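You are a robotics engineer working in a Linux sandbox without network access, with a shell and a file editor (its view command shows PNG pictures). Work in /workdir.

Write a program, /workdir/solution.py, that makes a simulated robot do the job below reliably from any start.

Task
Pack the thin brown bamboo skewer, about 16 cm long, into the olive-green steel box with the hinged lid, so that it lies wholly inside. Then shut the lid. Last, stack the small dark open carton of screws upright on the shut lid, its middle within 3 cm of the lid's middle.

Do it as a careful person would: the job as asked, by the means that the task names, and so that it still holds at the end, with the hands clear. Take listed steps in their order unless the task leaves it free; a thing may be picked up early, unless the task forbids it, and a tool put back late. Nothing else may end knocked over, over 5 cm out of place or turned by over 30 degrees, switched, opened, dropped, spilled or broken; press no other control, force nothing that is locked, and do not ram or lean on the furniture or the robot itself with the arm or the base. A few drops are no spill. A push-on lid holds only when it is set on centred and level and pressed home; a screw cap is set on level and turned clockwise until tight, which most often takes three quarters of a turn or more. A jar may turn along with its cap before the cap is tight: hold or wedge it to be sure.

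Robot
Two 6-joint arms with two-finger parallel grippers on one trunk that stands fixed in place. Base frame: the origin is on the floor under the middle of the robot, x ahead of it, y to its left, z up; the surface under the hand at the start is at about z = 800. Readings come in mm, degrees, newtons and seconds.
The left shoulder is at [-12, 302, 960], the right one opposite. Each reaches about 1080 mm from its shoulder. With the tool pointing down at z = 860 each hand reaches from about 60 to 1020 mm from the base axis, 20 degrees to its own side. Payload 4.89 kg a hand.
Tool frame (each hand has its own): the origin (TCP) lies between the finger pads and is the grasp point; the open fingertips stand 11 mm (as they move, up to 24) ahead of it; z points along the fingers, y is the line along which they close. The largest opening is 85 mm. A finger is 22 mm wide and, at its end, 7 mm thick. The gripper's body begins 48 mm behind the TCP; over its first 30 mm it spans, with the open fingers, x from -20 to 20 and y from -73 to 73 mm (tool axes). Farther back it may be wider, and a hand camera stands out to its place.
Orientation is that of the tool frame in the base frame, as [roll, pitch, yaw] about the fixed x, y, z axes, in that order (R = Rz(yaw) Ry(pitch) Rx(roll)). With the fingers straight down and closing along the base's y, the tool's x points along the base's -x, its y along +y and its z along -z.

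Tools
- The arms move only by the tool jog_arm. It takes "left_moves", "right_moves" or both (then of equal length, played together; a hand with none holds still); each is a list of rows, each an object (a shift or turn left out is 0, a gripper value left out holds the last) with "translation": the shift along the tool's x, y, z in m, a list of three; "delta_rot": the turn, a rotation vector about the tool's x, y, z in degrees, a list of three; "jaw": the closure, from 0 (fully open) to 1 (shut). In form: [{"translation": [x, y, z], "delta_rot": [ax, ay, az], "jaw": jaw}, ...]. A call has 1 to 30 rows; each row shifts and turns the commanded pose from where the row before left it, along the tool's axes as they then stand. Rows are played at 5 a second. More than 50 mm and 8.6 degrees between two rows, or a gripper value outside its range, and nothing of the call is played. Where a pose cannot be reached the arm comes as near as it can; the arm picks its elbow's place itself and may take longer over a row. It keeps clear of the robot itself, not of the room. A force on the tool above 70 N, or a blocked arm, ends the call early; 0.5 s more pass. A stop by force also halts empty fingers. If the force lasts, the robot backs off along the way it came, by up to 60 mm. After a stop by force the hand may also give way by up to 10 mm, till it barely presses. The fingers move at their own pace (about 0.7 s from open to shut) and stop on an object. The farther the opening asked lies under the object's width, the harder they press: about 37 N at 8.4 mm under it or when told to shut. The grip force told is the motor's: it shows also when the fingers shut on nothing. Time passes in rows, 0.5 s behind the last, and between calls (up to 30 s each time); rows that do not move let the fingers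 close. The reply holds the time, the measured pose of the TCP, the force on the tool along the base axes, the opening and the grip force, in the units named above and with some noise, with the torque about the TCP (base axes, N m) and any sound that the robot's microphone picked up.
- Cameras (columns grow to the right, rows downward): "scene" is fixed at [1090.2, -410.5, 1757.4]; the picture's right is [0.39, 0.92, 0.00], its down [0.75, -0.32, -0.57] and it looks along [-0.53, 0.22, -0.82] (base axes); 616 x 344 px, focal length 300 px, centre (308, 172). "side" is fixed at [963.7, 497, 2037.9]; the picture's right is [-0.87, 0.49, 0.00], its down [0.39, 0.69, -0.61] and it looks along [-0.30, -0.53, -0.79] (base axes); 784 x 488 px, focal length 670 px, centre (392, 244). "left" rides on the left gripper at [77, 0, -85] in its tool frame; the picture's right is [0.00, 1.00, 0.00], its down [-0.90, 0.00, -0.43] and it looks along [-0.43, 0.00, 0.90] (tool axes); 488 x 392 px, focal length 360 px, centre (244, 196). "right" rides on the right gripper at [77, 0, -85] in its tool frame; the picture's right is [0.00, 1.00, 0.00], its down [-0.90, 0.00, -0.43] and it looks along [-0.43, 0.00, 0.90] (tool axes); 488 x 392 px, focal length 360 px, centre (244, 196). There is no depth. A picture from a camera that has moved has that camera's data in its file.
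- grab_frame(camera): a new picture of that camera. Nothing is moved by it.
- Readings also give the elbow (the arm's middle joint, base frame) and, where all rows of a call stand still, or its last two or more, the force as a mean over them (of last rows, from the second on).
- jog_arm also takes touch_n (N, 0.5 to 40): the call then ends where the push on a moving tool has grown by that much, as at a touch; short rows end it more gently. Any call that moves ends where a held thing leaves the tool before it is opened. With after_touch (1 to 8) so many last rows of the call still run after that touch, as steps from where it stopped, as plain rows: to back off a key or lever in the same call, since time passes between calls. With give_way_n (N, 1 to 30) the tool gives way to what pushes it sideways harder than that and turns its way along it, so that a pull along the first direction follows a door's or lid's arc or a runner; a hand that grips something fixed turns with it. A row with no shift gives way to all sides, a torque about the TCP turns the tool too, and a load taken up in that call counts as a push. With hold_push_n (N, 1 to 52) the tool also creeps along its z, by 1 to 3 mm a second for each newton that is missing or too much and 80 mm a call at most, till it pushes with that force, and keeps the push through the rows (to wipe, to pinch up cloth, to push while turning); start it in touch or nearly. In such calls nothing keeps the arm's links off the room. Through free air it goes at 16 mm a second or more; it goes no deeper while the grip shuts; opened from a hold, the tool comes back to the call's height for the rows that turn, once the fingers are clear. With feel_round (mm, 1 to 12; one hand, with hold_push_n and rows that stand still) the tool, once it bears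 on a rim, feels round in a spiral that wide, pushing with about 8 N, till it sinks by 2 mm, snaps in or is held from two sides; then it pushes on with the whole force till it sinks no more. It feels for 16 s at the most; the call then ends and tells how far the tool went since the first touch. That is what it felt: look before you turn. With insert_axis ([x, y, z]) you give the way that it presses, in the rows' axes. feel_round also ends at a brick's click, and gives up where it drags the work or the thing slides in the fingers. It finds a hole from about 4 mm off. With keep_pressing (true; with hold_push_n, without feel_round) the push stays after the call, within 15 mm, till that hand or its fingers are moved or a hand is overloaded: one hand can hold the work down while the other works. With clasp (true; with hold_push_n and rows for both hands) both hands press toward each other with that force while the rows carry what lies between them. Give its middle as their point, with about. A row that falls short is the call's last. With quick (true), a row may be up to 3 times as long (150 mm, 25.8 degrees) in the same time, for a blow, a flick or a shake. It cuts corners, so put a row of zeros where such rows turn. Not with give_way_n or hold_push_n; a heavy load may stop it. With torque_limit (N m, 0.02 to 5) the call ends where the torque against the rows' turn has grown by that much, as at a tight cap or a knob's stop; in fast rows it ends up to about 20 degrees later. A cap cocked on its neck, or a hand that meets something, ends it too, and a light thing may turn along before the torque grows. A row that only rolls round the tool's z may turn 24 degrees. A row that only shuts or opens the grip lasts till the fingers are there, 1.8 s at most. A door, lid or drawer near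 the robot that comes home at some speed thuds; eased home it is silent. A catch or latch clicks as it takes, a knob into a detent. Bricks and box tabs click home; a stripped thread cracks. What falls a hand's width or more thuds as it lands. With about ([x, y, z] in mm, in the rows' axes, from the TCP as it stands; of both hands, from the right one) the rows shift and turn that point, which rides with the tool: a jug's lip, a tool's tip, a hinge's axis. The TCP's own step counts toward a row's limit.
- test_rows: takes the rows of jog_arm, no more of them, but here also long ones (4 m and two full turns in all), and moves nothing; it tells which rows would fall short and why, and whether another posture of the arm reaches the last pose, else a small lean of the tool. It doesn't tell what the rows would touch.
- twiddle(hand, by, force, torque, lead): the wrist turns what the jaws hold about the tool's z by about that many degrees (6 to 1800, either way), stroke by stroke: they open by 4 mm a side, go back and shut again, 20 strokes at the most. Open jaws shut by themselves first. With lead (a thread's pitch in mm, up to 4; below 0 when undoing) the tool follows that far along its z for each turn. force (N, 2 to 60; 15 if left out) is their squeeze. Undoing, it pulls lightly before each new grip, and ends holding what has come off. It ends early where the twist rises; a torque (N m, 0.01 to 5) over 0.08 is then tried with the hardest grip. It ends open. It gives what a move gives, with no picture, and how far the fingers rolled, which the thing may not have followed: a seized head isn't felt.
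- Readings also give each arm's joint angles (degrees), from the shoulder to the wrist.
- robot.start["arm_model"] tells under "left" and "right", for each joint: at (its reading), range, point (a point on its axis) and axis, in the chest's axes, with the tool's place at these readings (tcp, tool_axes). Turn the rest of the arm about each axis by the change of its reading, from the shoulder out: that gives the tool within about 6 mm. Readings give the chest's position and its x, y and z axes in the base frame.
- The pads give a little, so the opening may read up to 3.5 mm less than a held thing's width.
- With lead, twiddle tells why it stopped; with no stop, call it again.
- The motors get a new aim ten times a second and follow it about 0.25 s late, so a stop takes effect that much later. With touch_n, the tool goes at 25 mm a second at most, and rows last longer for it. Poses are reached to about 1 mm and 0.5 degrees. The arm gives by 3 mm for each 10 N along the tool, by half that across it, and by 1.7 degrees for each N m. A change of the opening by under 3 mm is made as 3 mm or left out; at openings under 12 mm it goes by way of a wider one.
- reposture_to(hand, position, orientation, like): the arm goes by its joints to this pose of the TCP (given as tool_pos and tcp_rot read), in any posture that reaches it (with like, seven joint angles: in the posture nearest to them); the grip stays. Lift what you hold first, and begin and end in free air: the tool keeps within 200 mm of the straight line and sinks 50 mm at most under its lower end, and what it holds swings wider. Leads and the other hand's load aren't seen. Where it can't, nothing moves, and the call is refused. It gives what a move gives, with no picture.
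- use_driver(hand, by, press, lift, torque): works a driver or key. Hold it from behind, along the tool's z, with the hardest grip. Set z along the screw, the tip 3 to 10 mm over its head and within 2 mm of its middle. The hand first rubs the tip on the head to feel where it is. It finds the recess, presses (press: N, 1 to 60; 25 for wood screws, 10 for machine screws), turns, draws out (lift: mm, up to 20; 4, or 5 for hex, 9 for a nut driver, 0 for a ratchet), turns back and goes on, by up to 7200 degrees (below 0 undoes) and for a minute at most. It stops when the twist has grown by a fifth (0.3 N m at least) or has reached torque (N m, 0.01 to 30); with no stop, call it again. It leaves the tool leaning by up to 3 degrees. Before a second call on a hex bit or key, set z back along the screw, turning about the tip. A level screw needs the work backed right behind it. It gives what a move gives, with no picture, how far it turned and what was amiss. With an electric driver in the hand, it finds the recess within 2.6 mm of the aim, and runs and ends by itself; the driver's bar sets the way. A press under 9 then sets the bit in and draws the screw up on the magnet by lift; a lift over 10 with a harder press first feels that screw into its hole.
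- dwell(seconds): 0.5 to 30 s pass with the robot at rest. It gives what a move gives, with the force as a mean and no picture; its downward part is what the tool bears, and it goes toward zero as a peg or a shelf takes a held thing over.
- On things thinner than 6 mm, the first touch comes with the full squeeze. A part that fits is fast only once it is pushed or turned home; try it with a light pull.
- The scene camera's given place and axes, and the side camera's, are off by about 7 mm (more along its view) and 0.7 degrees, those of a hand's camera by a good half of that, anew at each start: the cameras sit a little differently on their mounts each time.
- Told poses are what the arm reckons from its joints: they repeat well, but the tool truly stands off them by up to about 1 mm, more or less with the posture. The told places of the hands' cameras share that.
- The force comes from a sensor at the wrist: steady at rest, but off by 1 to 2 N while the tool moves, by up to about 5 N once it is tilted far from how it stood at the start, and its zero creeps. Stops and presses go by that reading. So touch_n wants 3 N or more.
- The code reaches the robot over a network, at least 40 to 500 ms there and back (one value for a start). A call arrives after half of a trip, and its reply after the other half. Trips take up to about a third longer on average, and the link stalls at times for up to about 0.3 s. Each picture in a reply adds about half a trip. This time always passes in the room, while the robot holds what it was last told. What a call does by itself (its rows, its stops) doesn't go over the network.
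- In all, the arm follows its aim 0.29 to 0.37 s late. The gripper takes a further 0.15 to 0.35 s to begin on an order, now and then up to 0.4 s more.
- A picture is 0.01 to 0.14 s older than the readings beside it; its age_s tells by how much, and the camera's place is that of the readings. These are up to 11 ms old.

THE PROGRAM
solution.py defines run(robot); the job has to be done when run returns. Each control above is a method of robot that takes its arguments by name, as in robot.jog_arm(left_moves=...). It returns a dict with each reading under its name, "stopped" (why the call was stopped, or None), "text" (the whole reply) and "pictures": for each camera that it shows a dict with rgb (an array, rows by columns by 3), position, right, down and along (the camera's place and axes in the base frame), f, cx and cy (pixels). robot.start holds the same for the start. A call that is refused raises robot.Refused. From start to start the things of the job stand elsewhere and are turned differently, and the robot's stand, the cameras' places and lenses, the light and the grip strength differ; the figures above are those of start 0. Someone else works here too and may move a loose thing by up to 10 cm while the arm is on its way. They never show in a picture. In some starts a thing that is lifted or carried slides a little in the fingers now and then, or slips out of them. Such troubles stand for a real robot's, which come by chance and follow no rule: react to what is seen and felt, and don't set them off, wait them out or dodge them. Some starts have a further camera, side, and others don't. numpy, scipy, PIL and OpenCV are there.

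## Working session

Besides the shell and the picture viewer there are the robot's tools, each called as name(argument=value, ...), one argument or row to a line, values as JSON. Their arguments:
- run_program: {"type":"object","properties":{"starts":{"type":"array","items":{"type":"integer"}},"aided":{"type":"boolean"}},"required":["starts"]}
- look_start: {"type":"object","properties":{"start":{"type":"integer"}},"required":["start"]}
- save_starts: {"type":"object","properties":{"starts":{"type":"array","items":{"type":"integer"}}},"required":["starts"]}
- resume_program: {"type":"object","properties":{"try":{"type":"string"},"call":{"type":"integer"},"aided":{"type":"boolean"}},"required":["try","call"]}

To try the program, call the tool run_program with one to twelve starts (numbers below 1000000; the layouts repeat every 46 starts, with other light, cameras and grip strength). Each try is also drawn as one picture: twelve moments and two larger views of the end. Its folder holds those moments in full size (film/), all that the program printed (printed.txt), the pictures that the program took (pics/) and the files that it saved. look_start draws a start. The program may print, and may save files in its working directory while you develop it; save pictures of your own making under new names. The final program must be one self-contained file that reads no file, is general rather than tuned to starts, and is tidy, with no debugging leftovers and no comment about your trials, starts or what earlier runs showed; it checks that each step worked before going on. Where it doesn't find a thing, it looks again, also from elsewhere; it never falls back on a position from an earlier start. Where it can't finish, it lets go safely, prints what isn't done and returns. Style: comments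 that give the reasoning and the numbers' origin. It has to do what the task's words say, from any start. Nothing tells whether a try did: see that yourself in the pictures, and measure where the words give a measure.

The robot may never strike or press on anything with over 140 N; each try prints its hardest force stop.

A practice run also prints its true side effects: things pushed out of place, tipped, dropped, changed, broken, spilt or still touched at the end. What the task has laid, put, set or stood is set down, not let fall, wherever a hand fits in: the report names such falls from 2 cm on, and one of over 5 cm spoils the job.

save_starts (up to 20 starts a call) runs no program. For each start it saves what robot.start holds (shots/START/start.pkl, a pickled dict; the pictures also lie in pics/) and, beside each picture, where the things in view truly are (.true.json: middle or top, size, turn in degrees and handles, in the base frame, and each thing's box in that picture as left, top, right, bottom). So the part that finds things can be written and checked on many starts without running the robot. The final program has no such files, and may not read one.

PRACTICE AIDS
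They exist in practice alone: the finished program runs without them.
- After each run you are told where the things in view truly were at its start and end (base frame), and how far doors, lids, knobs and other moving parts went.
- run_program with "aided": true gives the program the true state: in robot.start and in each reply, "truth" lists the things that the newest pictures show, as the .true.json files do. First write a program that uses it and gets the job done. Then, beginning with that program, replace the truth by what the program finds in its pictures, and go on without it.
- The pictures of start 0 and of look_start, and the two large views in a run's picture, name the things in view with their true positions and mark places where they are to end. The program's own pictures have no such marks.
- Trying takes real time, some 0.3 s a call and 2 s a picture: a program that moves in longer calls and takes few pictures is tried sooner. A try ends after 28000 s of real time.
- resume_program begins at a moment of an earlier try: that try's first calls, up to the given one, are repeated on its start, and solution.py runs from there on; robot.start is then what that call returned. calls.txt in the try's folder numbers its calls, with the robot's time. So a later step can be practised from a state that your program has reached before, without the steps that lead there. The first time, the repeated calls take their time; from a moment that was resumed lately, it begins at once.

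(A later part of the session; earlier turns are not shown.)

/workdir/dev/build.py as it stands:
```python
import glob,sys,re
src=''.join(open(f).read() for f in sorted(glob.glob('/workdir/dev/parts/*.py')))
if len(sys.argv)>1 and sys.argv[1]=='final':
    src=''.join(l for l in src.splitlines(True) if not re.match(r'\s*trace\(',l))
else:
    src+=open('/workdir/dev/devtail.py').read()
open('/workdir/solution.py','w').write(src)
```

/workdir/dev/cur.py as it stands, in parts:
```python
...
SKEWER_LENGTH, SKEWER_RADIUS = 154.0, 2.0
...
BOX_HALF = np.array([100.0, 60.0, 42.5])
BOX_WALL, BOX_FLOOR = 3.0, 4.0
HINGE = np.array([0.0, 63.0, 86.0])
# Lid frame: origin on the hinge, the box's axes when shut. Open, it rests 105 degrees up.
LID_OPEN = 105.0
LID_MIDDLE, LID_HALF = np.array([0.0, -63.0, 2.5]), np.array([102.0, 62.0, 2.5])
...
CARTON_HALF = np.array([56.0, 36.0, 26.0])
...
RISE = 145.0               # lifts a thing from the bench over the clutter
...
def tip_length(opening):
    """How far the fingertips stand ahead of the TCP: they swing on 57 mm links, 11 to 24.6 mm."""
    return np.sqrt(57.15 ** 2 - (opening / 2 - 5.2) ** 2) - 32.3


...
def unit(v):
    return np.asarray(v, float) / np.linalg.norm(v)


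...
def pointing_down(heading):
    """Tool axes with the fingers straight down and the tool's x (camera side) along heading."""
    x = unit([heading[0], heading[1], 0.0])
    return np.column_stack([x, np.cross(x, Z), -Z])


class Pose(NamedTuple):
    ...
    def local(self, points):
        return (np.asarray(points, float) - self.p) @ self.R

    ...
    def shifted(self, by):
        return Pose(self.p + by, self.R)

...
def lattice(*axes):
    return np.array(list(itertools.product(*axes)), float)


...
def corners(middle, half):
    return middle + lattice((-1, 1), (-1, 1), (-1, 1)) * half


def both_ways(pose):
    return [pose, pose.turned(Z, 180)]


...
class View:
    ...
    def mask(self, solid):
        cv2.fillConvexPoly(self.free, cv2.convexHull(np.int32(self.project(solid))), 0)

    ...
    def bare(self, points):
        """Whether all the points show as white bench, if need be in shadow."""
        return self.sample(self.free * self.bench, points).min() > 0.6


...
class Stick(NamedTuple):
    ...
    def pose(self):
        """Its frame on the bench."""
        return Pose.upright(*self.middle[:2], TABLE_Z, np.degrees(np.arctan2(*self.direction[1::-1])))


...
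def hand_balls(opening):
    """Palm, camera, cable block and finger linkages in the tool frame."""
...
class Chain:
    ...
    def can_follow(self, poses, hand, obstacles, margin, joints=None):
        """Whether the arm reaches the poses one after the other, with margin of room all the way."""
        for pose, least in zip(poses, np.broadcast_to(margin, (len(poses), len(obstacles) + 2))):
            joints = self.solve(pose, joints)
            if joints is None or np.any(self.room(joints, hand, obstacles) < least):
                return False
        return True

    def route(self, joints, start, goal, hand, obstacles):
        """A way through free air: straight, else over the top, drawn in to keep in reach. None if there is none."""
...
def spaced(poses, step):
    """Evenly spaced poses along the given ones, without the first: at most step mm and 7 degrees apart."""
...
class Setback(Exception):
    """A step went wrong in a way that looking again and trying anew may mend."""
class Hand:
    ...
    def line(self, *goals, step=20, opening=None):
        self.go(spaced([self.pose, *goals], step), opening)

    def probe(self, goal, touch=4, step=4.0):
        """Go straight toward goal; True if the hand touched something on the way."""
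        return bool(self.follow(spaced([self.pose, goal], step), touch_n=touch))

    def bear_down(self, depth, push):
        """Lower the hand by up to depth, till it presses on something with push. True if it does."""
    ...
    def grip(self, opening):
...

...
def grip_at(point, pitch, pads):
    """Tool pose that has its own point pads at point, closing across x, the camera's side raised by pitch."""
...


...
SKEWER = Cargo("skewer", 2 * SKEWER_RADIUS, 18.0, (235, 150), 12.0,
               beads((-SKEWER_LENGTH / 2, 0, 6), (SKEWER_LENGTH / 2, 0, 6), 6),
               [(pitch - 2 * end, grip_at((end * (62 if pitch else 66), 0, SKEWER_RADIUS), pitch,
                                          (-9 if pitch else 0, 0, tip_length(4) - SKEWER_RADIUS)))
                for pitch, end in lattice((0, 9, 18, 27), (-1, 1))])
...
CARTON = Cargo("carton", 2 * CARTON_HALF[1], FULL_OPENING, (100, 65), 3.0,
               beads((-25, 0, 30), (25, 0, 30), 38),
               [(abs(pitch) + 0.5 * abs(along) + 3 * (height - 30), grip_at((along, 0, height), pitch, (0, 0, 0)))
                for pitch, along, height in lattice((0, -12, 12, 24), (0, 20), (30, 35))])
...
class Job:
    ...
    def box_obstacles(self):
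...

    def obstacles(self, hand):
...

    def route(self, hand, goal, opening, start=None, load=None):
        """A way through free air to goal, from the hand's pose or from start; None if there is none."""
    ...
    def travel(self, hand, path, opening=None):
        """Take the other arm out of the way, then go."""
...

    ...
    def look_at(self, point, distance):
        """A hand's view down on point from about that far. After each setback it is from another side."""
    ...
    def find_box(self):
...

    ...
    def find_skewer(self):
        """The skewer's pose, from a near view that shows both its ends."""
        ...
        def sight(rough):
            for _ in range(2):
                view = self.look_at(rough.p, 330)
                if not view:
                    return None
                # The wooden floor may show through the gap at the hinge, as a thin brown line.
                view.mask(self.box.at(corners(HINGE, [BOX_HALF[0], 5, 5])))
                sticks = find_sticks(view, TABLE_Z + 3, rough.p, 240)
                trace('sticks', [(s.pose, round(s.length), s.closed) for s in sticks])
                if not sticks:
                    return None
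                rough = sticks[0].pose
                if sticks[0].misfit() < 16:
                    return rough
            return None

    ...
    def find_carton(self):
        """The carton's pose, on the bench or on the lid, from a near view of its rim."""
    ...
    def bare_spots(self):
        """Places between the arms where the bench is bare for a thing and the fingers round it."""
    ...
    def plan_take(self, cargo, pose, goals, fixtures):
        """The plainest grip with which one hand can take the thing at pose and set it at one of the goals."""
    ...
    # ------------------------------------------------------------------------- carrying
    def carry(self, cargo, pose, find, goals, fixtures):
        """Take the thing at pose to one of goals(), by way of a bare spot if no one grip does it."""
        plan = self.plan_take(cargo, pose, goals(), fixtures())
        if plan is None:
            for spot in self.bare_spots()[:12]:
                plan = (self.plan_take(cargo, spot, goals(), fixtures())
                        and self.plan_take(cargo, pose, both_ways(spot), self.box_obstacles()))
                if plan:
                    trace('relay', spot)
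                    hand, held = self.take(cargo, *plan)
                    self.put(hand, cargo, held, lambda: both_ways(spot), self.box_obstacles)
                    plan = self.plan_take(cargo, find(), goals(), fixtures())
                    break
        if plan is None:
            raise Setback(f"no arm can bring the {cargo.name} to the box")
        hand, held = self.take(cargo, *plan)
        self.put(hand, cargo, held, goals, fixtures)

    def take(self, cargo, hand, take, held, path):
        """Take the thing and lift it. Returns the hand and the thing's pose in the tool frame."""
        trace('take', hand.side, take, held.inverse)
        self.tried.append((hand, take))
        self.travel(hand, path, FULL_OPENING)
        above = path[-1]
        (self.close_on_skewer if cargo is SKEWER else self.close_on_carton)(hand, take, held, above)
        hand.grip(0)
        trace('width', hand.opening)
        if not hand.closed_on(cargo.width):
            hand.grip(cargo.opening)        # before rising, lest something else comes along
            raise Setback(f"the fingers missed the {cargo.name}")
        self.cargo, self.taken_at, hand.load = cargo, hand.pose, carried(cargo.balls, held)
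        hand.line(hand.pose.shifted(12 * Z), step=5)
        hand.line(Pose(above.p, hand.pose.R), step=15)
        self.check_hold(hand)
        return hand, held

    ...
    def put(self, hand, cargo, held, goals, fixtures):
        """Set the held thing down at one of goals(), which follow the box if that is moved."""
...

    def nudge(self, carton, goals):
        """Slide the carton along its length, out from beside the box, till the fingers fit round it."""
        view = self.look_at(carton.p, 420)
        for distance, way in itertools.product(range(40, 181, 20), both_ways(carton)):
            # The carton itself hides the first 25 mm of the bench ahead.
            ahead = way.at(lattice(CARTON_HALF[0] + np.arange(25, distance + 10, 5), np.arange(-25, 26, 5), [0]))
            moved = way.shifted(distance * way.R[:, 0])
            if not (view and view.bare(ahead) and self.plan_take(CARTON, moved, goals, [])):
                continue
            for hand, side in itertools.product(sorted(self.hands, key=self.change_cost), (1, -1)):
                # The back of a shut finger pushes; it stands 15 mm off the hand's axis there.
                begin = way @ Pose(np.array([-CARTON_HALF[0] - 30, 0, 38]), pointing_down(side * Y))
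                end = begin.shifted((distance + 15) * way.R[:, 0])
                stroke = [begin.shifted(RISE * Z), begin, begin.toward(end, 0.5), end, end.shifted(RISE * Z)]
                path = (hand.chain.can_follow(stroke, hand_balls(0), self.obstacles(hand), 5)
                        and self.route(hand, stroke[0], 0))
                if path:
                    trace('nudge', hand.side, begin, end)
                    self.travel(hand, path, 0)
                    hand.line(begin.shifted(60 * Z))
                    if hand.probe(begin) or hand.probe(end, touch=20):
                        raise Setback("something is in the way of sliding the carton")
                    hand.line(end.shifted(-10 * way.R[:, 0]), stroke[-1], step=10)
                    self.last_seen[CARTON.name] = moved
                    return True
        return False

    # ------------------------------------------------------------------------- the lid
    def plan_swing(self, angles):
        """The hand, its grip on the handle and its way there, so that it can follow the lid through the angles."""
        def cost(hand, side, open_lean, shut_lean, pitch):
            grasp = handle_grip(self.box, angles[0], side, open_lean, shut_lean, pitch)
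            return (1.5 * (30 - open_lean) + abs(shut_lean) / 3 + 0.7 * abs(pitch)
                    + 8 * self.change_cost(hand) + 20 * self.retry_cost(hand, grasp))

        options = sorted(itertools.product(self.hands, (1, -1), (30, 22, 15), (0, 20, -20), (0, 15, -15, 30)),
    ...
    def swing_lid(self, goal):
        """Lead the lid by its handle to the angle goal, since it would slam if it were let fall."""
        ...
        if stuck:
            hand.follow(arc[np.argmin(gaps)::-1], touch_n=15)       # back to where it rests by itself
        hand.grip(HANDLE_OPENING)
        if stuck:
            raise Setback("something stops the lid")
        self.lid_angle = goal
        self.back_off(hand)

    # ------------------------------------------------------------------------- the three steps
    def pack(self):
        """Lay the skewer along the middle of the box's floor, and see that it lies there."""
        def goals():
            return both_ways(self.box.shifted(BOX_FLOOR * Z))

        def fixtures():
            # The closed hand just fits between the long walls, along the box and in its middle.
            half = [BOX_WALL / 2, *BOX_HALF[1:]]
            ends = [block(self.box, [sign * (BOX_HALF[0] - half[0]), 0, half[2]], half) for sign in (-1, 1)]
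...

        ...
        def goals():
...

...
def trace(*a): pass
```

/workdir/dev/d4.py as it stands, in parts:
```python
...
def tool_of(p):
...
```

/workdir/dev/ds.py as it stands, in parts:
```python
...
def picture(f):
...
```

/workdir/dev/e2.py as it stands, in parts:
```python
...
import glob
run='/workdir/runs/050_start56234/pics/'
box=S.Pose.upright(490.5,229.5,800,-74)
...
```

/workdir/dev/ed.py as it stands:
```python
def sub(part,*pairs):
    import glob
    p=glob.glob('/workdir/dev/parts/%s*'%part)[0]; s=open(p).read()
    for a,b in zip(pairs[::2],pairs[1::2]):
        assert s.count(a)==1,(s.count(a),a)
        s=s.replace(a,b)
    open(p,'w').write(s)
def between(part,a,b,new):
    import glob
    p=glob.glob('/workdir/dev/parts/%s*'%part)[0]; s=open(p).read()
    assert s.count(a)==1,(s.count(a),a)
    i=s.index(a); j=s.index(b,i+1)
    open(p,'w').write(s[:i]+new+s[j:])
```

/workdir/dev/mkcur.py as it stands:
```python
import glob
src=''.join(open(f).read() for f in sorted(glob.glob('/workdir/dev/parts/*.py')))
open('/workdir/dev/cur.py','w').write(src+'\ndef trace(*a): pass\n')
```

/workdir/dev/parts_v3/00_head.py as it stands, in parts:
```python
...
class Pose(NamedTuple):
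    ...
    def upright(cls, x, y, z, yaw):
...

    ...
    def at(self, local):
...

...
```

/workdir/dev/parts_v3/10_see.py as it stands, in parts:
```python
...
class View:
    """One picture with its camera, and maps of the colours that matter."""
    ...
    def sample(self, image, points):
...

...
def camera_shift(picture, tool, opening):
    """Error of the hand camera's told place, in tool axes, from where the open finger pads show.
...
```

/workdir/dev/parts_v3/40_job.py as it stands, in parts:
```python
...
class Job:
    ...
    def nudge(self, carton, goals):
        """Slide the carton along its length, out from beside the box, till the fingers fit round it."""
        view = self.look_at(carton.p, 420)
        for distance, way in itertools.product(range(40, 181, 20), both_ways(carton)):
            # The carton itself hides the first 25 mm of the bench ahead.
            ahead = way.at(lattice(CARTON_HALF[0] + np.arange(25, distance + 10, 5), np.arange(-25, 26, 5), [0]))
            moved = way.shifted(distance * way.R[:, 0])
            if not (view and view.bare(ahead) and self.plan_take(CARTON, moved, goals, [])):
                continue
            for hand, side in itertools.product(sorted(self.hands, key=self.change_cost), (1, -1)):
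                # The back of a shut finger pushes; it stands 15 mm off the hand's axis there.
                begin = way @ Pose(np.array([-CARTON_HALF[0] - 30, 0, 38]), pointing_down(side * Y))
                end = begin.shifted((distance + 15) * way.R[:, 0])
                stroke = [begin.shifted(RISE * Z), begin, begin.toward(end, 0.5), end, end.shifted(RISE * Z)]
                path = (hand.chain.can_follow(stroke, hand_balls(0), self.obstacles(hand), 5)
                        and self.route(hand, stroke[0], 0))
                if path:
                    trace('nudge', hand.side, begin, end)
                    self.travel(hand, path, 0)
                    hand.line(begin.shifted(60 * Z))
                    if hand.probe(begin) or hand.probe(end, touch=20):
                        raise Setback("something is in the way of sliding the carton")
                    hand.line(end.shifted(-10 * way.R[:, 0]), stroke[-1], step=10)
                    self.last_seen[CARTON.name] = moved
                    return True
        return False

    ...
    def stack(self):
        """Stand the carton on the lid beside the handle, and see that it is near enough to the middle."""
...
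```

View /workdir/out/m.png

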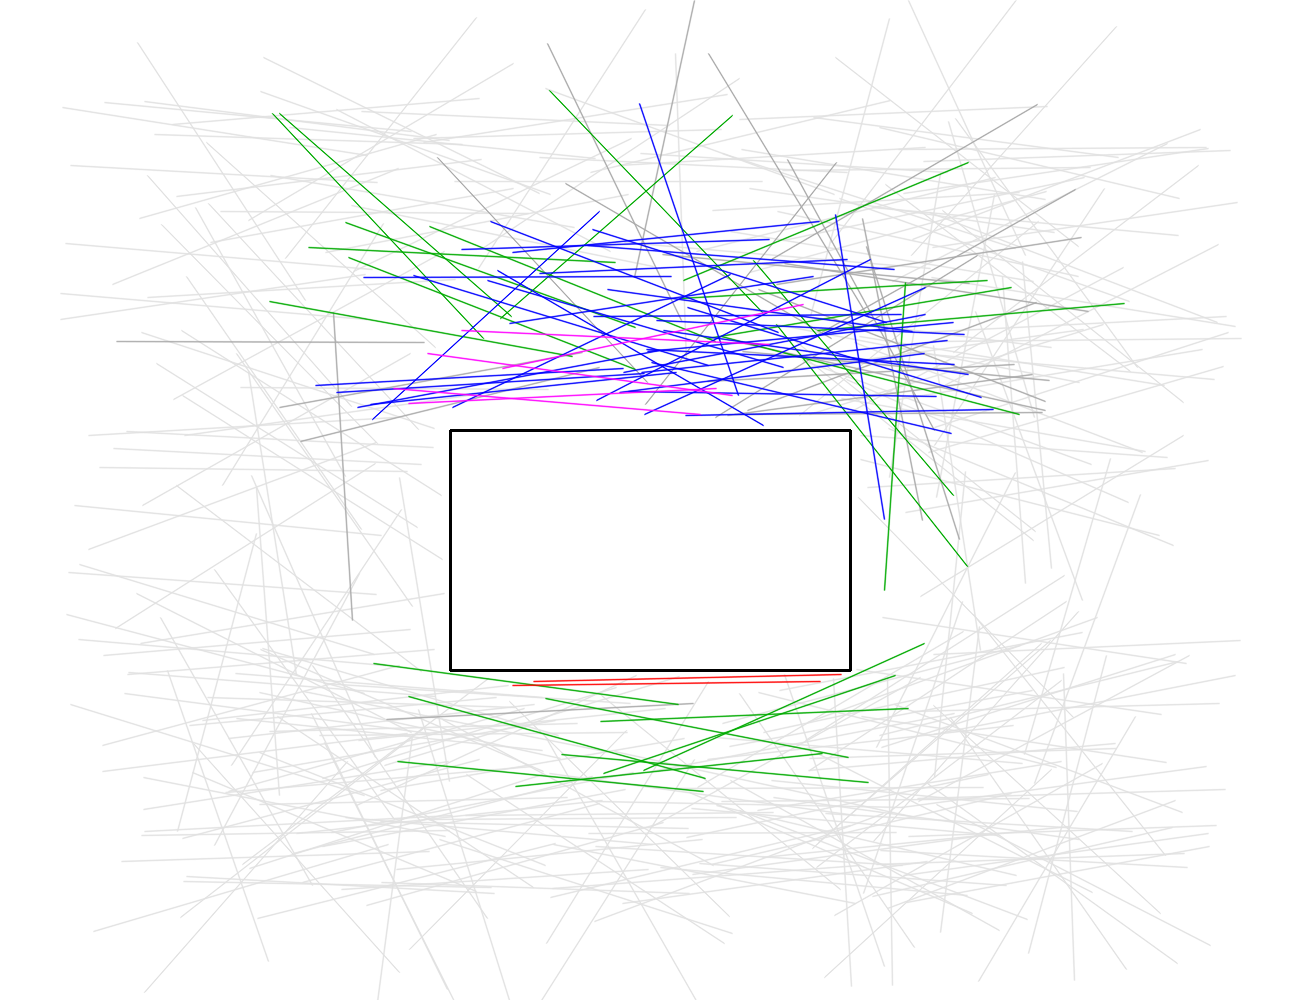

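```bash
cd /workdir/dev && cat > f2.py <<'E'
from c1 import *
from d4 import tool_of
run='/workdir/runs/050_start56234/pics/'
box=S.Pose.upright(490.5,229.5,800,-74)
f=run+'155_left.png'; p=picture(f); t=tool_of(p); s,w=S.camera_shift(p,t,85)
v=S.View(p,t.R@s)
xs=np.arange(-110,110,.25); zs=np.arange(95,-10,-.25)
P=np.stack(np.broadcast_arrays(xs[None],-60.,zs[:,None]),-1)
im=np.stack([v.sample(p['rgb'][...,k],box.at(P)) for k in range(3)],-1).astype(np.uint8)
for z in range(0,91,10): cv2.putText(im,str(z),(2,int((95-z)*4)+4),0,.4,(255,0,0))
cv2.imwrite('/workdir/out/m.png',im[...,::-1])
E
python3 f2.py; sed -n '/^# -* grips/,/^# The carton.s middle goes/p' parts/*.py; sed -n '/def pack/,/after a setback/p' parts/40_job.py
```

```text
# ----------------------------------------------------------------------------- grips
class Cargo(NamedTuple):
    """A thing to carry. Its frame stands on its underside, with x along its length."""
    name: str
    width: float        # between the pads
    opening: float      # of the fingers as they come and go
    put_rises: tuple    # heights over its place, best first, from which the hand looks before it sinks
    peep: float         # a ray this far back from the tool's z is clear of fingers and load
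    balls: np.ndarray   # its bulk, for planning
    grips: list         # (cost, tool pose in the thing's frame)


def grip_at(point, pitch, pads):
    """Tool pose that has its own point pads at point, closing across x, the camera's side raised by pitch."""
    axes = pointing_down(X) @ rot(Y, pitch)
    return Pose(np.asarray(point, float) - axes @ pads, axes)


# The very tips take the skewer: an upright hand with their whole width, a pitched one with their lower
# corner. Loose film may lie under its middle 110 mm and would be pinched along, so they keep to an end.
SKEWER = Cargo("skewer", 2 * SKEWER_RADIUS, 18.0, (235, 150), 12.0,
               beads((-SKEWER_LENGTH / 2, 0, 6), (SKEWER_LENGTH / 2, 0, 6), 6),
               [(pitch - 2 * end, grip_at((end * (62 if pitch else 66), 0, SKEWER_RADIUS), pitch,
                                          (-9 if pitch else 0, 0, tip_length(4) - SKEWER_RADIUS)))
                for pitch, end in lattice((0, 9, 18, 27), (-1, 1))])
# 30 mm up, the pads cover the carton's widest part, and their slim ends fit beside the lid's handle.
CARTON = Cargo("carton", 2 * CARTON_HALF[1], FULL_OPENING, (100, 65), 3.0,
               beads((-25, 0, 30), (25, 0, 30), 38),
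               [(abs(pitch) + 0.5 * abs(along) + 3 * (height - 30), grip_at((along, 0, height), pitch, (0, 0, 0)))
                for pitch, along, height in lattice((0, -12, 12, 24), (0, 20), (30, 35))])

# The carton's middle goes this far toward the hinge from the box's, so that a finger, opened by
    def pack(self):
        """Lay the skewer along the middle of the box's floor, and see that it lies there."""
        def goals():
            return both_ways(self.box.shifted(BOX_FLOOR * Z))

        def fixtures():
            # The closed hand just fits between the long walls, along the box and in its middle.
            half = [BOX_WALL / 2, *BOX_HALF[1:]]
            ends = [block(self.box, [sign * (BOX_HALF[0] - half[0]), 0, half[2]], half) for sign in (-1, 1)]
            return ends + lid_obstacles(self.box, self.lid_angle)

        def packed(skewer):
            # Looked at from above, an end that lay on the rim would seem to be beyond the floor's edge.
            return self.over_box(skewer.at(np.outer((-1, 1), X) * (SKEWER_LENGTH / 2 - 8)))

        self.find_box()
        if not self.lid_angle:
            self.swing_lid(LID_OPEN)
        skewer = self.find_skewer()
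        if not packed(skewer):
            self.carry(SKEWER, skewer, self.find_skewer, goals, fixtures)
            if not packed(self.find_skewer()):
                raise Setback("the skewer isn't inside the box")

    def shut(self):
        """Shut the lid, and see that it is shut."""
        self.find_box()
        if self.lid_angle:
            self.swing_lid(0.0)
            self.find_box()
        if self.lid_angle:
            raise Setback("the lid is still open")

    def stack(self):
        """Stand the carton on the lid beside the handle, and see that it is near enough to the middle."""
        def goals():
            return both_ways(self.box @ Pose.upright(0, STACK_OFFSET, LID_TOP, 0))

        def stacked(carton):
            return carton.p[2] > TABLE_Z + LID_TOP / 2 and flat_distance(carton.p, self.box.p) < STACK_TOLERANCE

        if self.setbacks:
            self.shut()
        carton = self.find_carton()
        if not stacked(carton):
            if not self.plan_take(CARTON, carton, goals(), []) and self.nudge(carton, goals()):
                carton = self.find_carton()
            self.carry(CARTON, carton, self.find_carton, goals, list)
            if not stacked(self.find_carton()):
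                raise Setback("the carton isn't on the lid's middle")

    # ------------------------------------------------------------------------- after a setback
```

View /workdir/out/m.png

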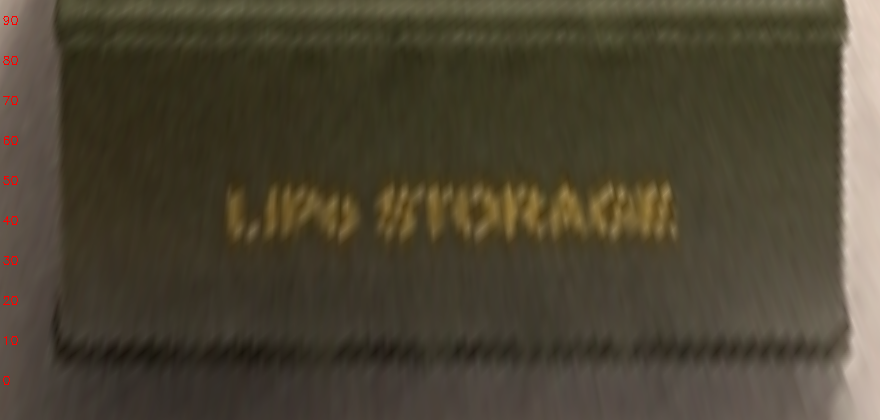

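```bash
cd /workdir/dev && cat > p1.py <<'E'
from ed import *
sub('00','HINGE = np.array([0.0, 63.0, 86.0])\n',
'HINGE = np.array([0.0, 63.0, 86.0])\nLETTERING, LETTERING_HALF = np.array([0.0, -60.0, 42.0]), np.array([56.0, 0.0, 9.0])     # yellow, on its front\n')
sub('40',
'''    grips: list         # (cost, tool pose in the thing's frame)
''','''    grips: list         # (cost, tool pose in the thing's frame)
    lane: tuple         # the x from which the bench shows past it, and the half width that must be bare to slide it
    pushers: list       # tool poses in the thing's frame, best first, from which shut fingers slide it along x
''',
'''# corner. Loose film may lie under its middle 110 mm and would be pinched along, so they keep to an end.
''','''# corner. Loose film may lie under its middle 110 mm and would be pinched along, so they keep to an end.
# To slide it they press on its top. Leaning 9 degrees off a wall, they still reach it before the bench.
''',
'''                for pitch, end in lattice((0, 9, 18, 27), (-1, 1))])
''','''                for pitch, end in lattice((0, 9, 18, 27), (-1, 1))],
               (SKEWER_LENGTH / 2 + 10, 5),
               [Pose.upright(45, 0, 2 * SKEWER_RADIUS, yaw) @ grip_at((0, 0, 0), pitch, (pitch / 2, 0, tip_length(0)))
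                for pitch, yaw in lattice((0, 9, -9), (90, -90))])
''',
'''# 30 mm up, the pads cover the carton's widest part, and their slim ends fit beside the lid's handle.
''','''# 30 mm up, the pads cover the carton's widest part, and their slim ends fit beside the lid's handle.
# To slide it, the back of a shut finger pushes, which stands 15 mm off the hand's axis there.
''',
'''                for pitch, along, height in lattice((0, -12, 12, 24), (0, 20), (30, 35))])
''','''                for pitch, along, height in lattice((0, -12, 12, 24), (0, 20), (30, 35))],
               (CARTON_HALF[0] + 25, 25),
               [Pose(np.array([-CARTON_HALF[0] - 15, 0, 38]), pointing_down(side * Y)) for side in (1, -1)])
''',
'''                # The wooden floor may show through the gap at the hinge, as a thin brown line.
                view.mask(self.box.at(corners(HINGE, [BOX_HALF[0], 5, 5])))
''','''                # The box's lettering, and the wooden floor through the gap at the hinge, show as thin brown lines.
                view.mask(self.box.at(corners(LETTERING, LETTERING_HALF + [10, 4, 10])))
                view.mask(self.box.at(corners(HINGE, [BOX_HALF[0], 5, 5])))
''')
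between('40','    def carry(self','    def take(self','''    def carry(self, cargo, pose, goals, fixtures):
        """Take the thing at pose to one of goals()."""
        plan = self.plan_take(cargo, pose, goals(), fixtures())
        if plan is None:
            raise Setback(f"no arm can bring the {cargo.name} to the box")
        hand, held = self.take(cargo, *plan)
        self.put(hand, cargo, held, goals, fixtures)

    def relay(self, cargo, pose, handy):
        """Carry the thing to a bare spot where it is handy for a new grip. False if no hand can."""
        for spot in self.bare_spots()[:12]:
            if self.plan_take(cargo, pose, both_ways(spot), self.box_obstacles()) and handy(spot):
                trace('relay', spot)
                self.carry(cargo, pose, lambda: both_ways(spot), self.box_obstacles)
                return True
        return False

''')
between('40','    def nudge(self','    # ------------------------------------------------------------------------- the lid','''    # ------------------------------------------------------------------------- sliding
    def slide(self, cargo, pose, handy):
        """Slide the thing along its length, out from beside the box, till it is handy. False if no hand can."""
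        view, (first, half_width) = self.look_at(pose.p, 420), cargo.lane
        run_up = 15 if cargo is CARTON else 0
        for distance, way in itertools.product(range(40, 181, 20), both_ways(pose)):
            lane = way.at(lattice(first + np.arange(0, distance, 5), np.arange(-half_width, half_width + 1, 5), [0]))
            moved = way.shifted(distance * way.R[:, 0])
            if not (view and view.bare(lane) and handy(moved)):
                continue
            for pusher, hand in itertools.product(cargo.pushers, sorted(self.hands, key=self.change_cost)):
                begin, end = (way @ pusher).shifted(-run_up * way.R[:, 0]), moved @ pusher
                stroke = [begin.shifted(RISE * Z), *spaced([begin.shifted(RISE * Z), begin, end, end.shifted(RISE * Z)], 40)]
                path = (hand.chain.can_follow(stroke, hand_balls(0), self.obstacles(hand), 5)
                        and self.route(hand, stroke[0], 0))
                if path:
                    trace('slide', hand.side, begin, end)
                    self.travel(hand, path, 0)
                    self.last_seen[cargo.name] = moved
                    (self.drag_skewer if cargo is SKEWER else self.push_carton)(hand, begin, end)
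                    hand.line(stroke[-1], step=10)
                    return True
        return False

    @staticmethod
    def drag_skewer(hand, begin, end):
        """Press on its top and draw it along: the rubber tips hold it better than the bench does."""
        if hand.probe(begin.shifted(10 * Z), touch=6) or not hand.bear_down(16, 4.0):
            raise Setback("the fingertips didn't come down on the skewer")
        trace('pressed', hand.pose, begin, hand.force)
        if hand.probe(hand.pose.shifted(end.p - begin.p), touch=20):
            raise Setback("something is in the way of sliding the skewer")
        trace('dragged', hand.pose, hand.force)

    @staticmethod
    def push_carton(hand, begin, end):
        hand.line(begin.shifted(60 * Z))
        if hand.probe(begin) or hand.probe(end, touch=20):
            raise Setback("something is in the way of sliding the carton")
        hand.line(end.shifted(10 * unit(begin.p - end.p)), step=10)

''')
sub('40','''        def packed(skewer):
''','''        def handy(skewer):
            now, self.lid_angle = self.lid_angle, self.lid_angle or LID_OPEN      # planned for the open box
            plan = self.plan_take(SKEWER, skewer, goals(), fixtures())
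            self.lid_angle = now
            return plan is not None

        def fetch(skewer):
            return self.relay(SKEWER, skewer, handy) or self.slide(SKEWER, skewer, handy)

        def packed(skewer):
''',
'''        self.find_box()
        if not self.lid_angle:
            self.swing_lid(LID_OPEN)
        skewer = self.find_skewer()
        if not packed(skewer):
            self.carry(SKEWER, skewer, self.find_skewer, goals, fixtures)
            if not packed(self.find_skewer()):
                raise Setback("the skewer isn't inside the box")

    def shut(self):
        """Shut the lid, and see that it is shut."""
        self.find_box()
        if self.lid_angle:
            self.swing_lid(0.0)
            self.find_box()
        if self.lid_angle:
            raise Setback("the lid is still open")
''','''        self.set_lid(LID_OPEN)
        skewer = self.find_skewer()
        if packed(skewer):
            return
        if not handy(skewer):
            # The open lid and its handle overhang the bench behind the box, and the hand needs room beside them.
            if not fetch(skewer) and BOX_HALF[1] < self.box.local(skewer.p)[1] < BOX_HALF[1] + 140:
                self.shut()
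                fetch(self.find_skewer())
                self.set_lid(LID_OPEN)
            skewer = self.find_skewer()
        self.carry(SKEWER, skewer, goals, fixtures)
        if not packed(self.find_skewer()):
            raise Setback("the skewer isn't inside the box")

    def shut(self):
        self.set_lid(0.0)
''',
'''    # ------------------------------------------------------------------------- the three steps
''','''    def set_lid(self, goal):
        """Open or shut the lid unless it is so already, and see that it is."""
        self.find_box()
        if bool(self.lid_angle) != bool(goal):
            self.swing_lid(goal)
            self.find_box()
        if bool(self.lid_angle) != bool(goal):
            raise Setback(f"the lid is still {'shut' if goal else 'open'}")

    # ------------------------------------------------------------------------- the three steps
''',
'''        def stacked(carton):
''','''        def handy(carton):
            return self.plan_take(CARTON, carton, goals(), []) is not None

        def stacked(carton):
''',
'''        if not stacked(carton):
            if not self.plan_take(CARTON, carton, goals(), []) and self.nudge(carton, goals()):
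                carton = self.find_carton()
            self.carry(CARTON, carton, self.find_carton, goals, list)
            if not stacked(self.find_carton()):
                raise Setback("the carton isn't on the lid's middle")
''','''        if stacked(carton):
            return
        if not handy(carton) and (self.slide(CARTON, carton, handy) or self.relay(CARTON, carton, handy)):
            carton = self.find_carton()
        self.carry(CARTON, carton, goals, list)
        if not stacked(self.find_carton()):
            raise Setback("the carton isn't on the lid's middle")
''')
E
python3 p1.py && python3 build.py && python3 -c "
import ast;ast.parse(open('/workdir/solution.py').read())" && python3 mkcur.py && python3 -c "
import cur as S
for p in S.SKEWER.pushers: print(p.p.round(1), p.R[:,2].round(2), p.R[:,0].round(2))"
```

```text
[45.   0.  28.6] [ 0.  0. -1.] [0. 1. 0.]
[45.   0.  28.6] [ 0.  0. -1.] [ 0. -1.  0.]
[45.  -8.3 27.6] [ 0.    0.16 -0.99] [0.   0.99 0.16]
[45.   8.3 27.6] [ 0.   -0.16 -0.99] [ 0.   -0.99  0.16]
[45.   8.3 27.6] [-0.   -0.16 -0.99] [ 0.    0.99 -0.16]
[45.  -8.3 27.6] [-0.    0.16 -0.99] [ 0.   -0.99 -0.16]
```

resume_program(
  try="050_start56234",
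  call=39,
  aided=true,
)

```text
start 56234: the program ran to its end; ended at 449 s after 148 calls; force stops 0; side effects: none; picture: runs/051_start56234/film.png
truly, at the start (base frame, mm): long bamboo skewer middle [896.0, -34.0, 802.0], turned -51.0 degrees; steel battery box middle [491.0, 230.0, 842.0], turned -74.0 degrees; battery box lid middle [571.0, 252.0, 949.0], turned to 105.0 degrees (shut 0.0, open 105.0); box of wood screws middle [491.0, -143.0, 826.0], turned -90.0 degrees; flight battery middle [685.0, 300.0, 814.0], turned -90.0 degrees
truly, at the end (base frame, mm): long bamboo skewer middle [490.0, 228.0, 806.0], turned -73.0 degrees; steel battery box middle [491.0, 229.0, 842.0], turned -74.0 degrees; battery box lid middle [489.0, 228.0, 890.0], turned to -0.0 degrees (shut 0.0, open 105.0); box of wood screws middle [509.0, 232.0, 917.0], turned -74.0 degrees
truly, parts that move: battery box lid turns from 0 (shut) to 105 (open) degrees: 105 at the start, -0 to 105 on the way, -0 at the end; front left motor turns from 0 (shut) to 360 (open) degrees: -0 at the start, -0 to -0 on the way, -0 at the end; rear left motor turns from 0 (shut) to 360 (open) degrees: 0 at the start, 0 to 0 on the way, 0 at the end; beeper switch slides from 0 (shut) to 10 (open) mm: 0 at the start, 0 to 0 on the way, 0 at the end; throttle stick turns from -26 (shut) to 26 (open) degrees: -26 at the start, -26 to -26 on the way, -26 at the end; flight camera turns from 0 (shut) to 50 (open) degrees: 17 at the start, 17 to 17 on the way, 17 at the end; pitch stick turns from -26 (shut) to 26 (open) degrees: 0 at the start, 0 to 0 on the way, 0 at the end; front right motor turns from 0 (shut) to 360 (open) degrees: -0 at the start,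 -0 to -0 on the way, -0 at the end
Setback: no arm can bring the skewer to the box.
Setback: no arm can bring the skewer to the box.
Setback: no arm can bring the skewer to the box.
Done: the skewer is packed, the lid shut and the carton stacked on it.
```

```bash
cd /workdir && cut -c1-260 runs/051_start56234/log.txt | head -70
```

```text
88.2   pic 0 left sk [396.0, 230.0, 802.0] -79.0 box [491.0, 230.0, 842.0] -74.0 lid [571.0, 252.0, 949.0] 105.0 ct [491.0, -143.0, 826.0] -90.0
88.2 box (487.7 231.3 800.0|0 0 -73.8) 0.92 105.00
91.7   pic 1 left sk [396.0, 230.0, 802.0] -79.0 box [491.0, 230.0, 842.0] -74.0 lid [571.0, 252.0, 949.0] 105.0 ct [491.0, -143.0, 826.0] -90.0
91.7 sticks [[(396.5 223.2 800.0|0 0 -78.7) 138 [True True]]]
95.0   pic 2 left sk [396.0, 230.0, 802.0] -79.0 box [491.0, 230.0, 842.0] -74.0 lid [571.0, 252.0, 949.0] 105.0 ct [491.0, -143.0, 826.0] -90.0
101.2   pic 3 left sk [396.0, 230.0, 802.0] -79.0 box [491.0, 230.0, 842.0] -74.0 lid [571.0, 252.0, 949.0] 105.0 ct [491.0, -143.0, 826.0] -90.0
101.2 slide left (405.3 179.1 828.6|180 0 11.3) (421.0 100.6 828.6|180 0 11.3)
119.9 pressed (406.1 179.5 827.5|180 -0 11.4) (405.3 179.1 828.6|180 0 11.3) [0.  1.6 6.7]
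125.0 dragged (421.8 101.6 825.7|180 -0 11.4) [-0.2  0.5  0.9]
130.6   pic 4 left sk [403.0, 208.0, 802.0] -79.0 box [491.0, 230.0, 842.0] -74.0 lid [571.0, 252.0, 949.0] 105.0 ct [491.0, -143.0, 826.0] -90.0
130.6 sticks [[(403.6 206.3 800.0|0 0 -78.6) 148 [True True]]]
136.7   pic 5 left sk [403.0, 208.0, 802.0] -79.0 box [491.0, 230.0, 842.0] -74.0 lid [571.0, 252.0, 949.0] 105.0 ct [491.0, -143.0, 826.0] -90.0
136.7 box (490.1 231.5 800.0|0 0 -74.3) 1.00 105.00
141.7   pic 6 left sk [403.0, 208.0, 802.0] -79.0 box [491.0, 230.0, 842.0] -74.0 lid [571.0, 252.0, 949.0] 105.0 ct [491.0, -143.0, 826.0] -90.0
141.7 sticks [[(402.4 205.1 800.0|0 0 -78.7) 148 [True True]]]
145.8   pic 7 left sk [403.0, 208.0, 802.0] -79.0 box [491.0, 230.0, 842.0] -74.0 lid [571.0, 252.0, 949.0] 105.0 ct [491.0, -143.0, 826.0] -90.0
158.8   pic 8 left sk [403.0, 208.0, 802.0] -79.0 box [491.0, 230.0, 842.0] -74.0 lid [571.0, 252.0, 949.0] 105.0 ct [491.0, -143.0, 826.0] -90.0
158.8 slide left (411.3 160.9 828.6|180 0 11.3) (423.0 102.1 828.6|180 0 11.3)
175.1 pressed (411.6 160.2 827.6|180 -0 11.5) (411.3 160.9 828.6|180 0 11.3) [-1.   1.2  6.8]
179.0 dragged (422.7 101.6 825.3|180 -0 11.5) [-0.9  1.   1.5]
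186.9   pic 9 left sk [410.0, 190.0, 802.0] -81.0 box [491.0, 230.0, 842.0] -74.0 lid [571.0, 252.0, 949.0] 105.0 ct [491.0, -143.0, 826.0] -90.0
186.9 sticks [[(409.7 188.2 800.0|0 0 99.6) 147 [True True]]]
196.5   pic 10 left sk [410.0, 190.0, 802.0] -81.0 box [491.0, 230.0, 842.0] -74.0 lid [571.0, 252.0, 949.0] 105.0 ct [491.0, -143.0, 826.0] -90.0
196.5 box (490.9 230.4 800.0|0 0 -74.0) 0.90 105.00
203.7   pic 11 left sk [410.0, 190.0, 802.0] -81.0 box [491.0, 230.0, 842.0] -74.0 lid [571.0, 252.0, 949.0] 105.0 ct [491.0, -143.0, 826.0] -90.0
203.7 sticks [[(410.1 187.3 800.0|0 0 99.6) 148 [True True]]]
209.6   pic 12 left sk [410.0, 190.0, 802.0] -81.0 box [491.0, 230.0, 842.0] -74.0 lid [571.0, 252.0, 949.0] 105.0 ct [491.0, -143.0, 826.0] -90.0
219.8   pic 13 left sk [410.0, 190.0, 802.0] -81.0 box [491.0, 230.0, 842.0] -74.0 lid [571.0, 252.0, 949.0] 105.0 ct [491.0, -143.0, 826.0] -90.0
219.8 slide left (417.6 142.9 828.6|180 0 9.6) (424.2 103.5 828.6|180 0 9.6)
242.4 pressed (419.7 142.3 827.8|180 0 9.5) (417.6 142.9 828.6|180 0 9.6) [-1.1  0.4  6.7]
245.5 dragged (426.2 103.5 827.7|180 0 9.5) [-1.2  2.3  6.6]
256.1   pic 14 left sk [415.0, 171.0, 802.0] -81.0 box [491.0, 230.0, 842.0] -74.0 lid [571.0, 252.0, 949.0] 105.0 ct [491.0, -143.0, 826.0] -90.0
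256.1 sticks [[(414.4 168.3 800.0|0 0 99.6) 148 [True True]]]
261.5   pic 15 left sk [415.0, 171.0, 802.0] -81.0 box [491.0, 230.0, 842.0] -74.0 lid [571.0, 252.0, 949.0] 105.0 ct [491.0, -143.0, 826.0] -90.0
261.5 box (489.8 230.2 800.0|0 0 -74.0) 0.97 105.00
265.9   pic 16 left sk [415.0, 171.0, 802.0] -81.0 box [491.0, 230.0, 842.0] -74.0 lid [571.0, 252.0, 949.0] 105.0 ct [491.0, -143.0, 826.0] -90.0
265.9 sticks [[(414.7 168.6 800.0|0 0 99.6) 147 [True True]]]
269.5   pic 17 left sk [415.0, 171.0, 802.0] -81.0 box [491.0, 230.0, 842.0] -74.0 lid [571.0, 252.0, 949.0] 105.0 ct [491.0, -143.0, 826.0] -90.0
283.3   pic 18 left sk [415.0, 171.0, 802.0] -81.0 box [491.0, 230.0, 842.0] -74.0 lid [571.0, 252.0, 949.0] 105.0 ct [491.0, -143.0, 826.0] -90.0
283.3 slide left (422.2 124.2 828.6|180 0 9.6) (428.8 84.8 828.6|180 0 9.6)
308.4 pressed (422.7 124.1 827.5|180 0 9.4) (422.2 124.2 828.6|180 0 9.6) [-0.6  1.6  7.4]
311.3 dragged (429.0 85.2 827.5|180 0 9.4) [-0.8  2.6  7.6]
325.2   pic 19 left sk [419.0, 154.0, 802.0] -81.0 box [491.0, 230.0, 842.0] -74.0 lid [571.0, 252.0, 949.0] 105.0 ct [491.0, -143.0, 826.0] -90.0
325.2 sticks [[(419.8 151.5 800.0|0 0 99.6) 147 [True True]]]
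325.2 take left (430.9 86.5 824.8|180 0 -80.4) (66.0 0.0 24.8|180 0 0.0)
332.4   pic 20 left sk [419.0, 154.0, 802.0] -81.0 box [491.0, 230.0, 842.0] -74.0 lid [571.0, 252.0, 949.0] 105.0 ct [491.0, -143.0, 826.0] -90.0
332.4 last [[(419.6 149.5 800.0|0 0 99.6) 144.00 [True False]]]
344.5 width 4.10
350.5   pic 21 left sk [499.0, 202.0, 1040.0] -74.0 box [491.0, 230.0, 842.0] -74.0 lid [571.0, 252.0, 949.0] 105.0 ct [491.0, -143.0, 826.0] -90.0
350.5 refit (490.2 230.0 800.0|0 0 -73.5) 1.00 105.00
360.5 touch (508.9 165.3 829.3|180 0 -73.6) (508.9 166.7 828.8|-180 0 -73.5)
370.1   pic 22 left sk [490.0, 229.0, 806.0] -74.0 box [491.0, 230.0, 842.0] -74.0 lid [571.0, 252.0, 949.0] 105.0 ct [491.0, -143.0, 826.0] -90.0
370.1 sticks [[(491.4 227.1 800.0|0 0 -73.2) 153 [True True]]]
372.1   pic 23 left sk [490.0, 229.0, 806.0] -74.0 box [491.0, 230.0, 842.0] -74.0 lid [571.0, 252.0, 949.0] 105.0 ct [491.0, -143.0, 826.0] -90.0
372.1 box (490.8 229.5 800.0|0 0 -73.8) 1.00 105.00
372.1 swing left [1 30 0 0]
376.4   pic 24 left sk [490.0, 229.0, 806.0] -74.0 box [491.0, 230.0, 842.0] -74.0 lid [571.0, 252.0, 949.0] 105.0 ct [491.0, -143.0, 826.0] -90.0
376.4 refit (491.5 226.7 800.0|0 0 -74.2) 0.98 105.00
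376.4    test every row is in reach
382.5 width 7.90 [-1.1 -0.7  0.9]
396.5 swung (452.6 216.8 929.7|-179 0 -74.0) (452.6 217.6 932.5|180 0 -74.0) [-0.9 -0.3  1.3]
401.8   pic 25 left sk [490.0, 228.0, 806.0] -73.0 box [491.0, 229.0, 842.0] -74.0 lid [489.0, 228.0, 890.0] -0.0 ct [491.0, -143.0, 826.0] -90.0
401.8 box (492.2 229.2 800.0|0 0 -73.4) 1.00 0.00
407.1   pic 26 left sk [490.0, 228.0, 806.0] -73.0 box [491.0, 229.0, 842.0] -74.0 lid [489.0, 228.0, 890.0] -0.0 ct [491.0, -143.0, 826.0] -90.0
407.1 carton [[(490.1 -143.8 800.0|0 0 -89.5) 0.99] [(407.2 -168.2 891.0|0 0 -89.2) 0.00]]
407.1 take left (490.1 -143.8 830.0|180 0 -89.5) (0.0 0.0 30.0|180 0 0.0)
411.4   pic 27 left sk [490.0, 228.0, 806.0] -73.0 box [491.0, 229.0, 842.0] -74.0 lid [489.0, 228.0, 890.0] -0.0 ct [491.0, -143.0, 826.0] -90.0
411.4 last (489.9 -143.8 800.0|0 0 -89.5) 0.99
420.3 width 72.00
427.3   pic 28 left sk [490.0, 228.0, 806.0] -73.0 box [491.0, 229.0, 842.0] -74.0 lid [489.0, 228.0, 890.0] -0.0 ct [517.0, 202.0, 1011.0] -74.0
```

```bash
cd /workdir/dev && cat > p2.py <<'E'
from ed import *
sub('40',
'''# To slide it they press on its top. Leaning 9 degrees off a wall, they still reach it before the bench.
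''','''# To slide it they come down behind it or, where there is no room, on its top. Leaning 9 degrees off a
# wall they still meet it there before they meet the bench.
''',
'''               [Pose.upright(45, 0, 2 * SKEWER_RADIUS, yaw) @ grip_at((0, 0, 0), pitch, (pitch / 2, 0, tip_length(0)))
                for pitch, yaw in lattice((0, 9, -9), (90, -90))])
''','''               [Pose.upright(x, 0, 0, yaw) @ grip_at(2 * SKEWER_RADIUS * Z, pitch, (pitch / 2, 0, tip_length(0)))
                for x, pitch, yaw in lattice((-99, -45, 0, 45), (0, 9, -9), (90, -90))])
''',
'''np.array([-CARTON_HALF[0] - 15, 0, 38])''','''np.array([-CARTON_HALF[0] - 30, 0, 38])''',
'''        run_up = 15 if cargo is CARTON else 0
''','',
'''                begin, end = (way @ pusher).shifted(-run_up * way.R[:, 0]), moved @ pusher
                stroke = [begin.shifted(RISE * Z), *spaced([begin.shifted(RISE * Z), begin, end, end.shifted(RISE * Z)], 40)]
                path = (hand.chain.can_follow(stroke, hand_balls(0), self.obstacles(hand), 5)
''','''                begin = way @ pusher
                end = begin.shifted((distance + 15) * way.R[:, 0])      # the fingers start 15 mm short of the thing
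                stroke = [begin.shifted(RISE * Z), begin, end, end.shifted(RISE * Z)]
                path = (hand.chain.can_follow(stroke + spaced(stroke, 40), hand_balls(0), self.obstacles(hand), 5)
''',
'''            if not (view and view.bare(lane) and handy(moved)):
''','''            if not (view and view.bare(lane) and handy(moved)):
''',
'''                    (self.drag_skewer if cargo is SKEWER else self.push_carton)(hand, begin, end)
''','''                    (self.push_skewer if cargo is SKEWER else self.push_carton)(hand, begin, end)
''',
'''    def drag_skewer(hand, begin, end):
        """Press on its top and draw it along: the rubber tips hold it better than the bench does."""
        if hand.probe(begin.shifted(10 * Z), touch=6) or not hand.bear_down(16, 4.0):
            raise Setback("the fingertips didn't come down on the skewer")
''','''    def push_skewer(hand, begin, end):
        if hand.probe(begin.shifted(10 * Z), touch=6) or not hand.bear_down(22, 2.0):
            raise Setback("the fingertips didn't come down at the skewer")
''',
'''    def relay(self, cargo, pose, handy):
''','''    def fetch(self, cargo, pose, find, handy):
        """Bring the thing to where it is handy, if it isn't and a hand can. Returns its pose."""
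        # The carton is better slid than lifted twice. The skewer slides badly: drawn by its top, it
        # comes along at half the fingers' pace, so it may take several strokes.
        means = (self.slide, self.relay) if cargo is CARTON else (self.relay, self.slide)
        for _ in range(5):
            if handy(pose) or not any(move(cargo, pose, handy) for move in means):
                break
            pose = find()
        return pose

    def relay(self, cargo, pose, handy):
''',
'''        def fetch(skewer):
            return self.relay(SKEWER, skewer, handy) or self.slide(SKEWER, skewer, handy)

''','',
'''        if not handy(skewer):
            # The open lid and its handle overhang the bench behind the box, and the hand needs room beside them.
            if not fetch(skewer) and BOX_HALF[1] < self.box.local(skewer.p)[1] < BOX_HALF[1] + 140:
                self.shut()
                fetch(self.find_skewer())
                self.set_lid(LID_OPEN)
            skewer = self.find_skewer()
''','''        skewer = self.fetch(SKEWER, skewer, self.find_skewer, handy)
        # The open lid and its handle overhang 65 mm of the bench behind the box, and a hand needs 75 more.
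        if np.all(np.abs(self.box.local(skewer.p)[:2] - [0, BOX_HALF[1] + 70]) < [200, 100]) and not handy(skewer):
            self.shut()
            self.fetch(SKEWER, self.find_skewer(), self.find_skewer, handy)
            self.set_lid(LID_OPEN)
            skewer = self.find_skewer()
''',
'''        if not handy(carton) and (self.slide(CARTON, carton, handy) or self.relay(CARTON, carton, handy)):
            carton = self.find_carton()
        self.carry(CARTON, carton, goals, list)
''','''        self.carry(CARTON, self.fetch(CARTON, carton, self.find_carton, handy), goals, list)
''')
sub('40','''hand.chain.can_follow(stroke + spaced(stroke, 40), hand_balls(0)''','''hand.chain.can_follow(stroke, hand_balls(0)''',
'''                stroke = [begin.shifted(RISE * Z), begin, end, end.shifted(RISE * Z)]
''','''                stroke = [begin.shifted(RISE * Z), begin, *spaced([begin, end], 40), end.shifted(RISE * Z)]
''')
E
python3 p2.py && python3 build.py
```

```text
(no output)
```

resume_program(
  try="050_start56234",
  call=39,
  aided=true,
)

```text
start 56234: the program ran to its end; ended at 536 s after 176 calls; force stops 0; side effects: none; picture: runs/052_start56234/film.png
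truly, at the start (base frame, mm): long bamboo skewer middle [896.0, -34.0, 802.0], turned -51.0 degrees; steel battery box middle [491.0, 230.0, 842.0], turned -74.0 degrees; battery box lid middle [571.0, 252.0, 949.0], turned to 105.0 degrees (shut 0.0, open 105.0); box of wood screws middle [491.0, -143.0, 826.0], turned -90.0 degrees; flight battery middle [685.0, 300.0, 814.0], turned -90.0 degrees
truly, at the end (base frame, mm): long bamboo skewer middle [496.0, 234.0, 806.0], turned -74.0 degrees; steel battery box middle [494.0, 230.0, 842.0], turned -73.0 degrees; battery box lid middle [492.0, 229.0, 890.0], turned to -0.0 degrees (shut 0.0, open 105.0); box of wood screws middle [511.0, 234.0, 917.0], turned -74.0 degrees
truly, parts that move: battery box lid turns from 0 (shut) to 105 (open) degrees: 105 at the start, -0 to 105 on the way, -0 at the end; front left motor turns from 0 (shut) to 360 (open) degrees: -0 at the start, -0 to -0 on the way, -0 at the end; flight camera turns from 0 (shut) to 50 (open) degrees: 17 at the start, 17 to 17 on the way, 17 at the end; arming switch slides from 0 (shut) to 10 (open) mm: 0 at the start, 0 to 0 on the way, 0 at the end; front right motor turns from 0 (shut) to 360 (open) degrees: -0 at the start, -0 to -0 on the way, -0 at the end; quadcopter battery connector turns from -10 (shut) to 60 (open) degrees: -0 at the start, -0 to -0 on the way, -0 at the end
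Setback: something is in the way of sliding the skewer.
Setback: something is in the way of sliding the skewer.
Setback: something is in the way of sliding the skewer.
Setback: something is in the way of sliding the skewer.
Setback: something is in the way of sliding the skewer.
Setback: what the hand held has slipped out.
Done: the skewer is packed, the lid shut and the carton stacked on it.
```

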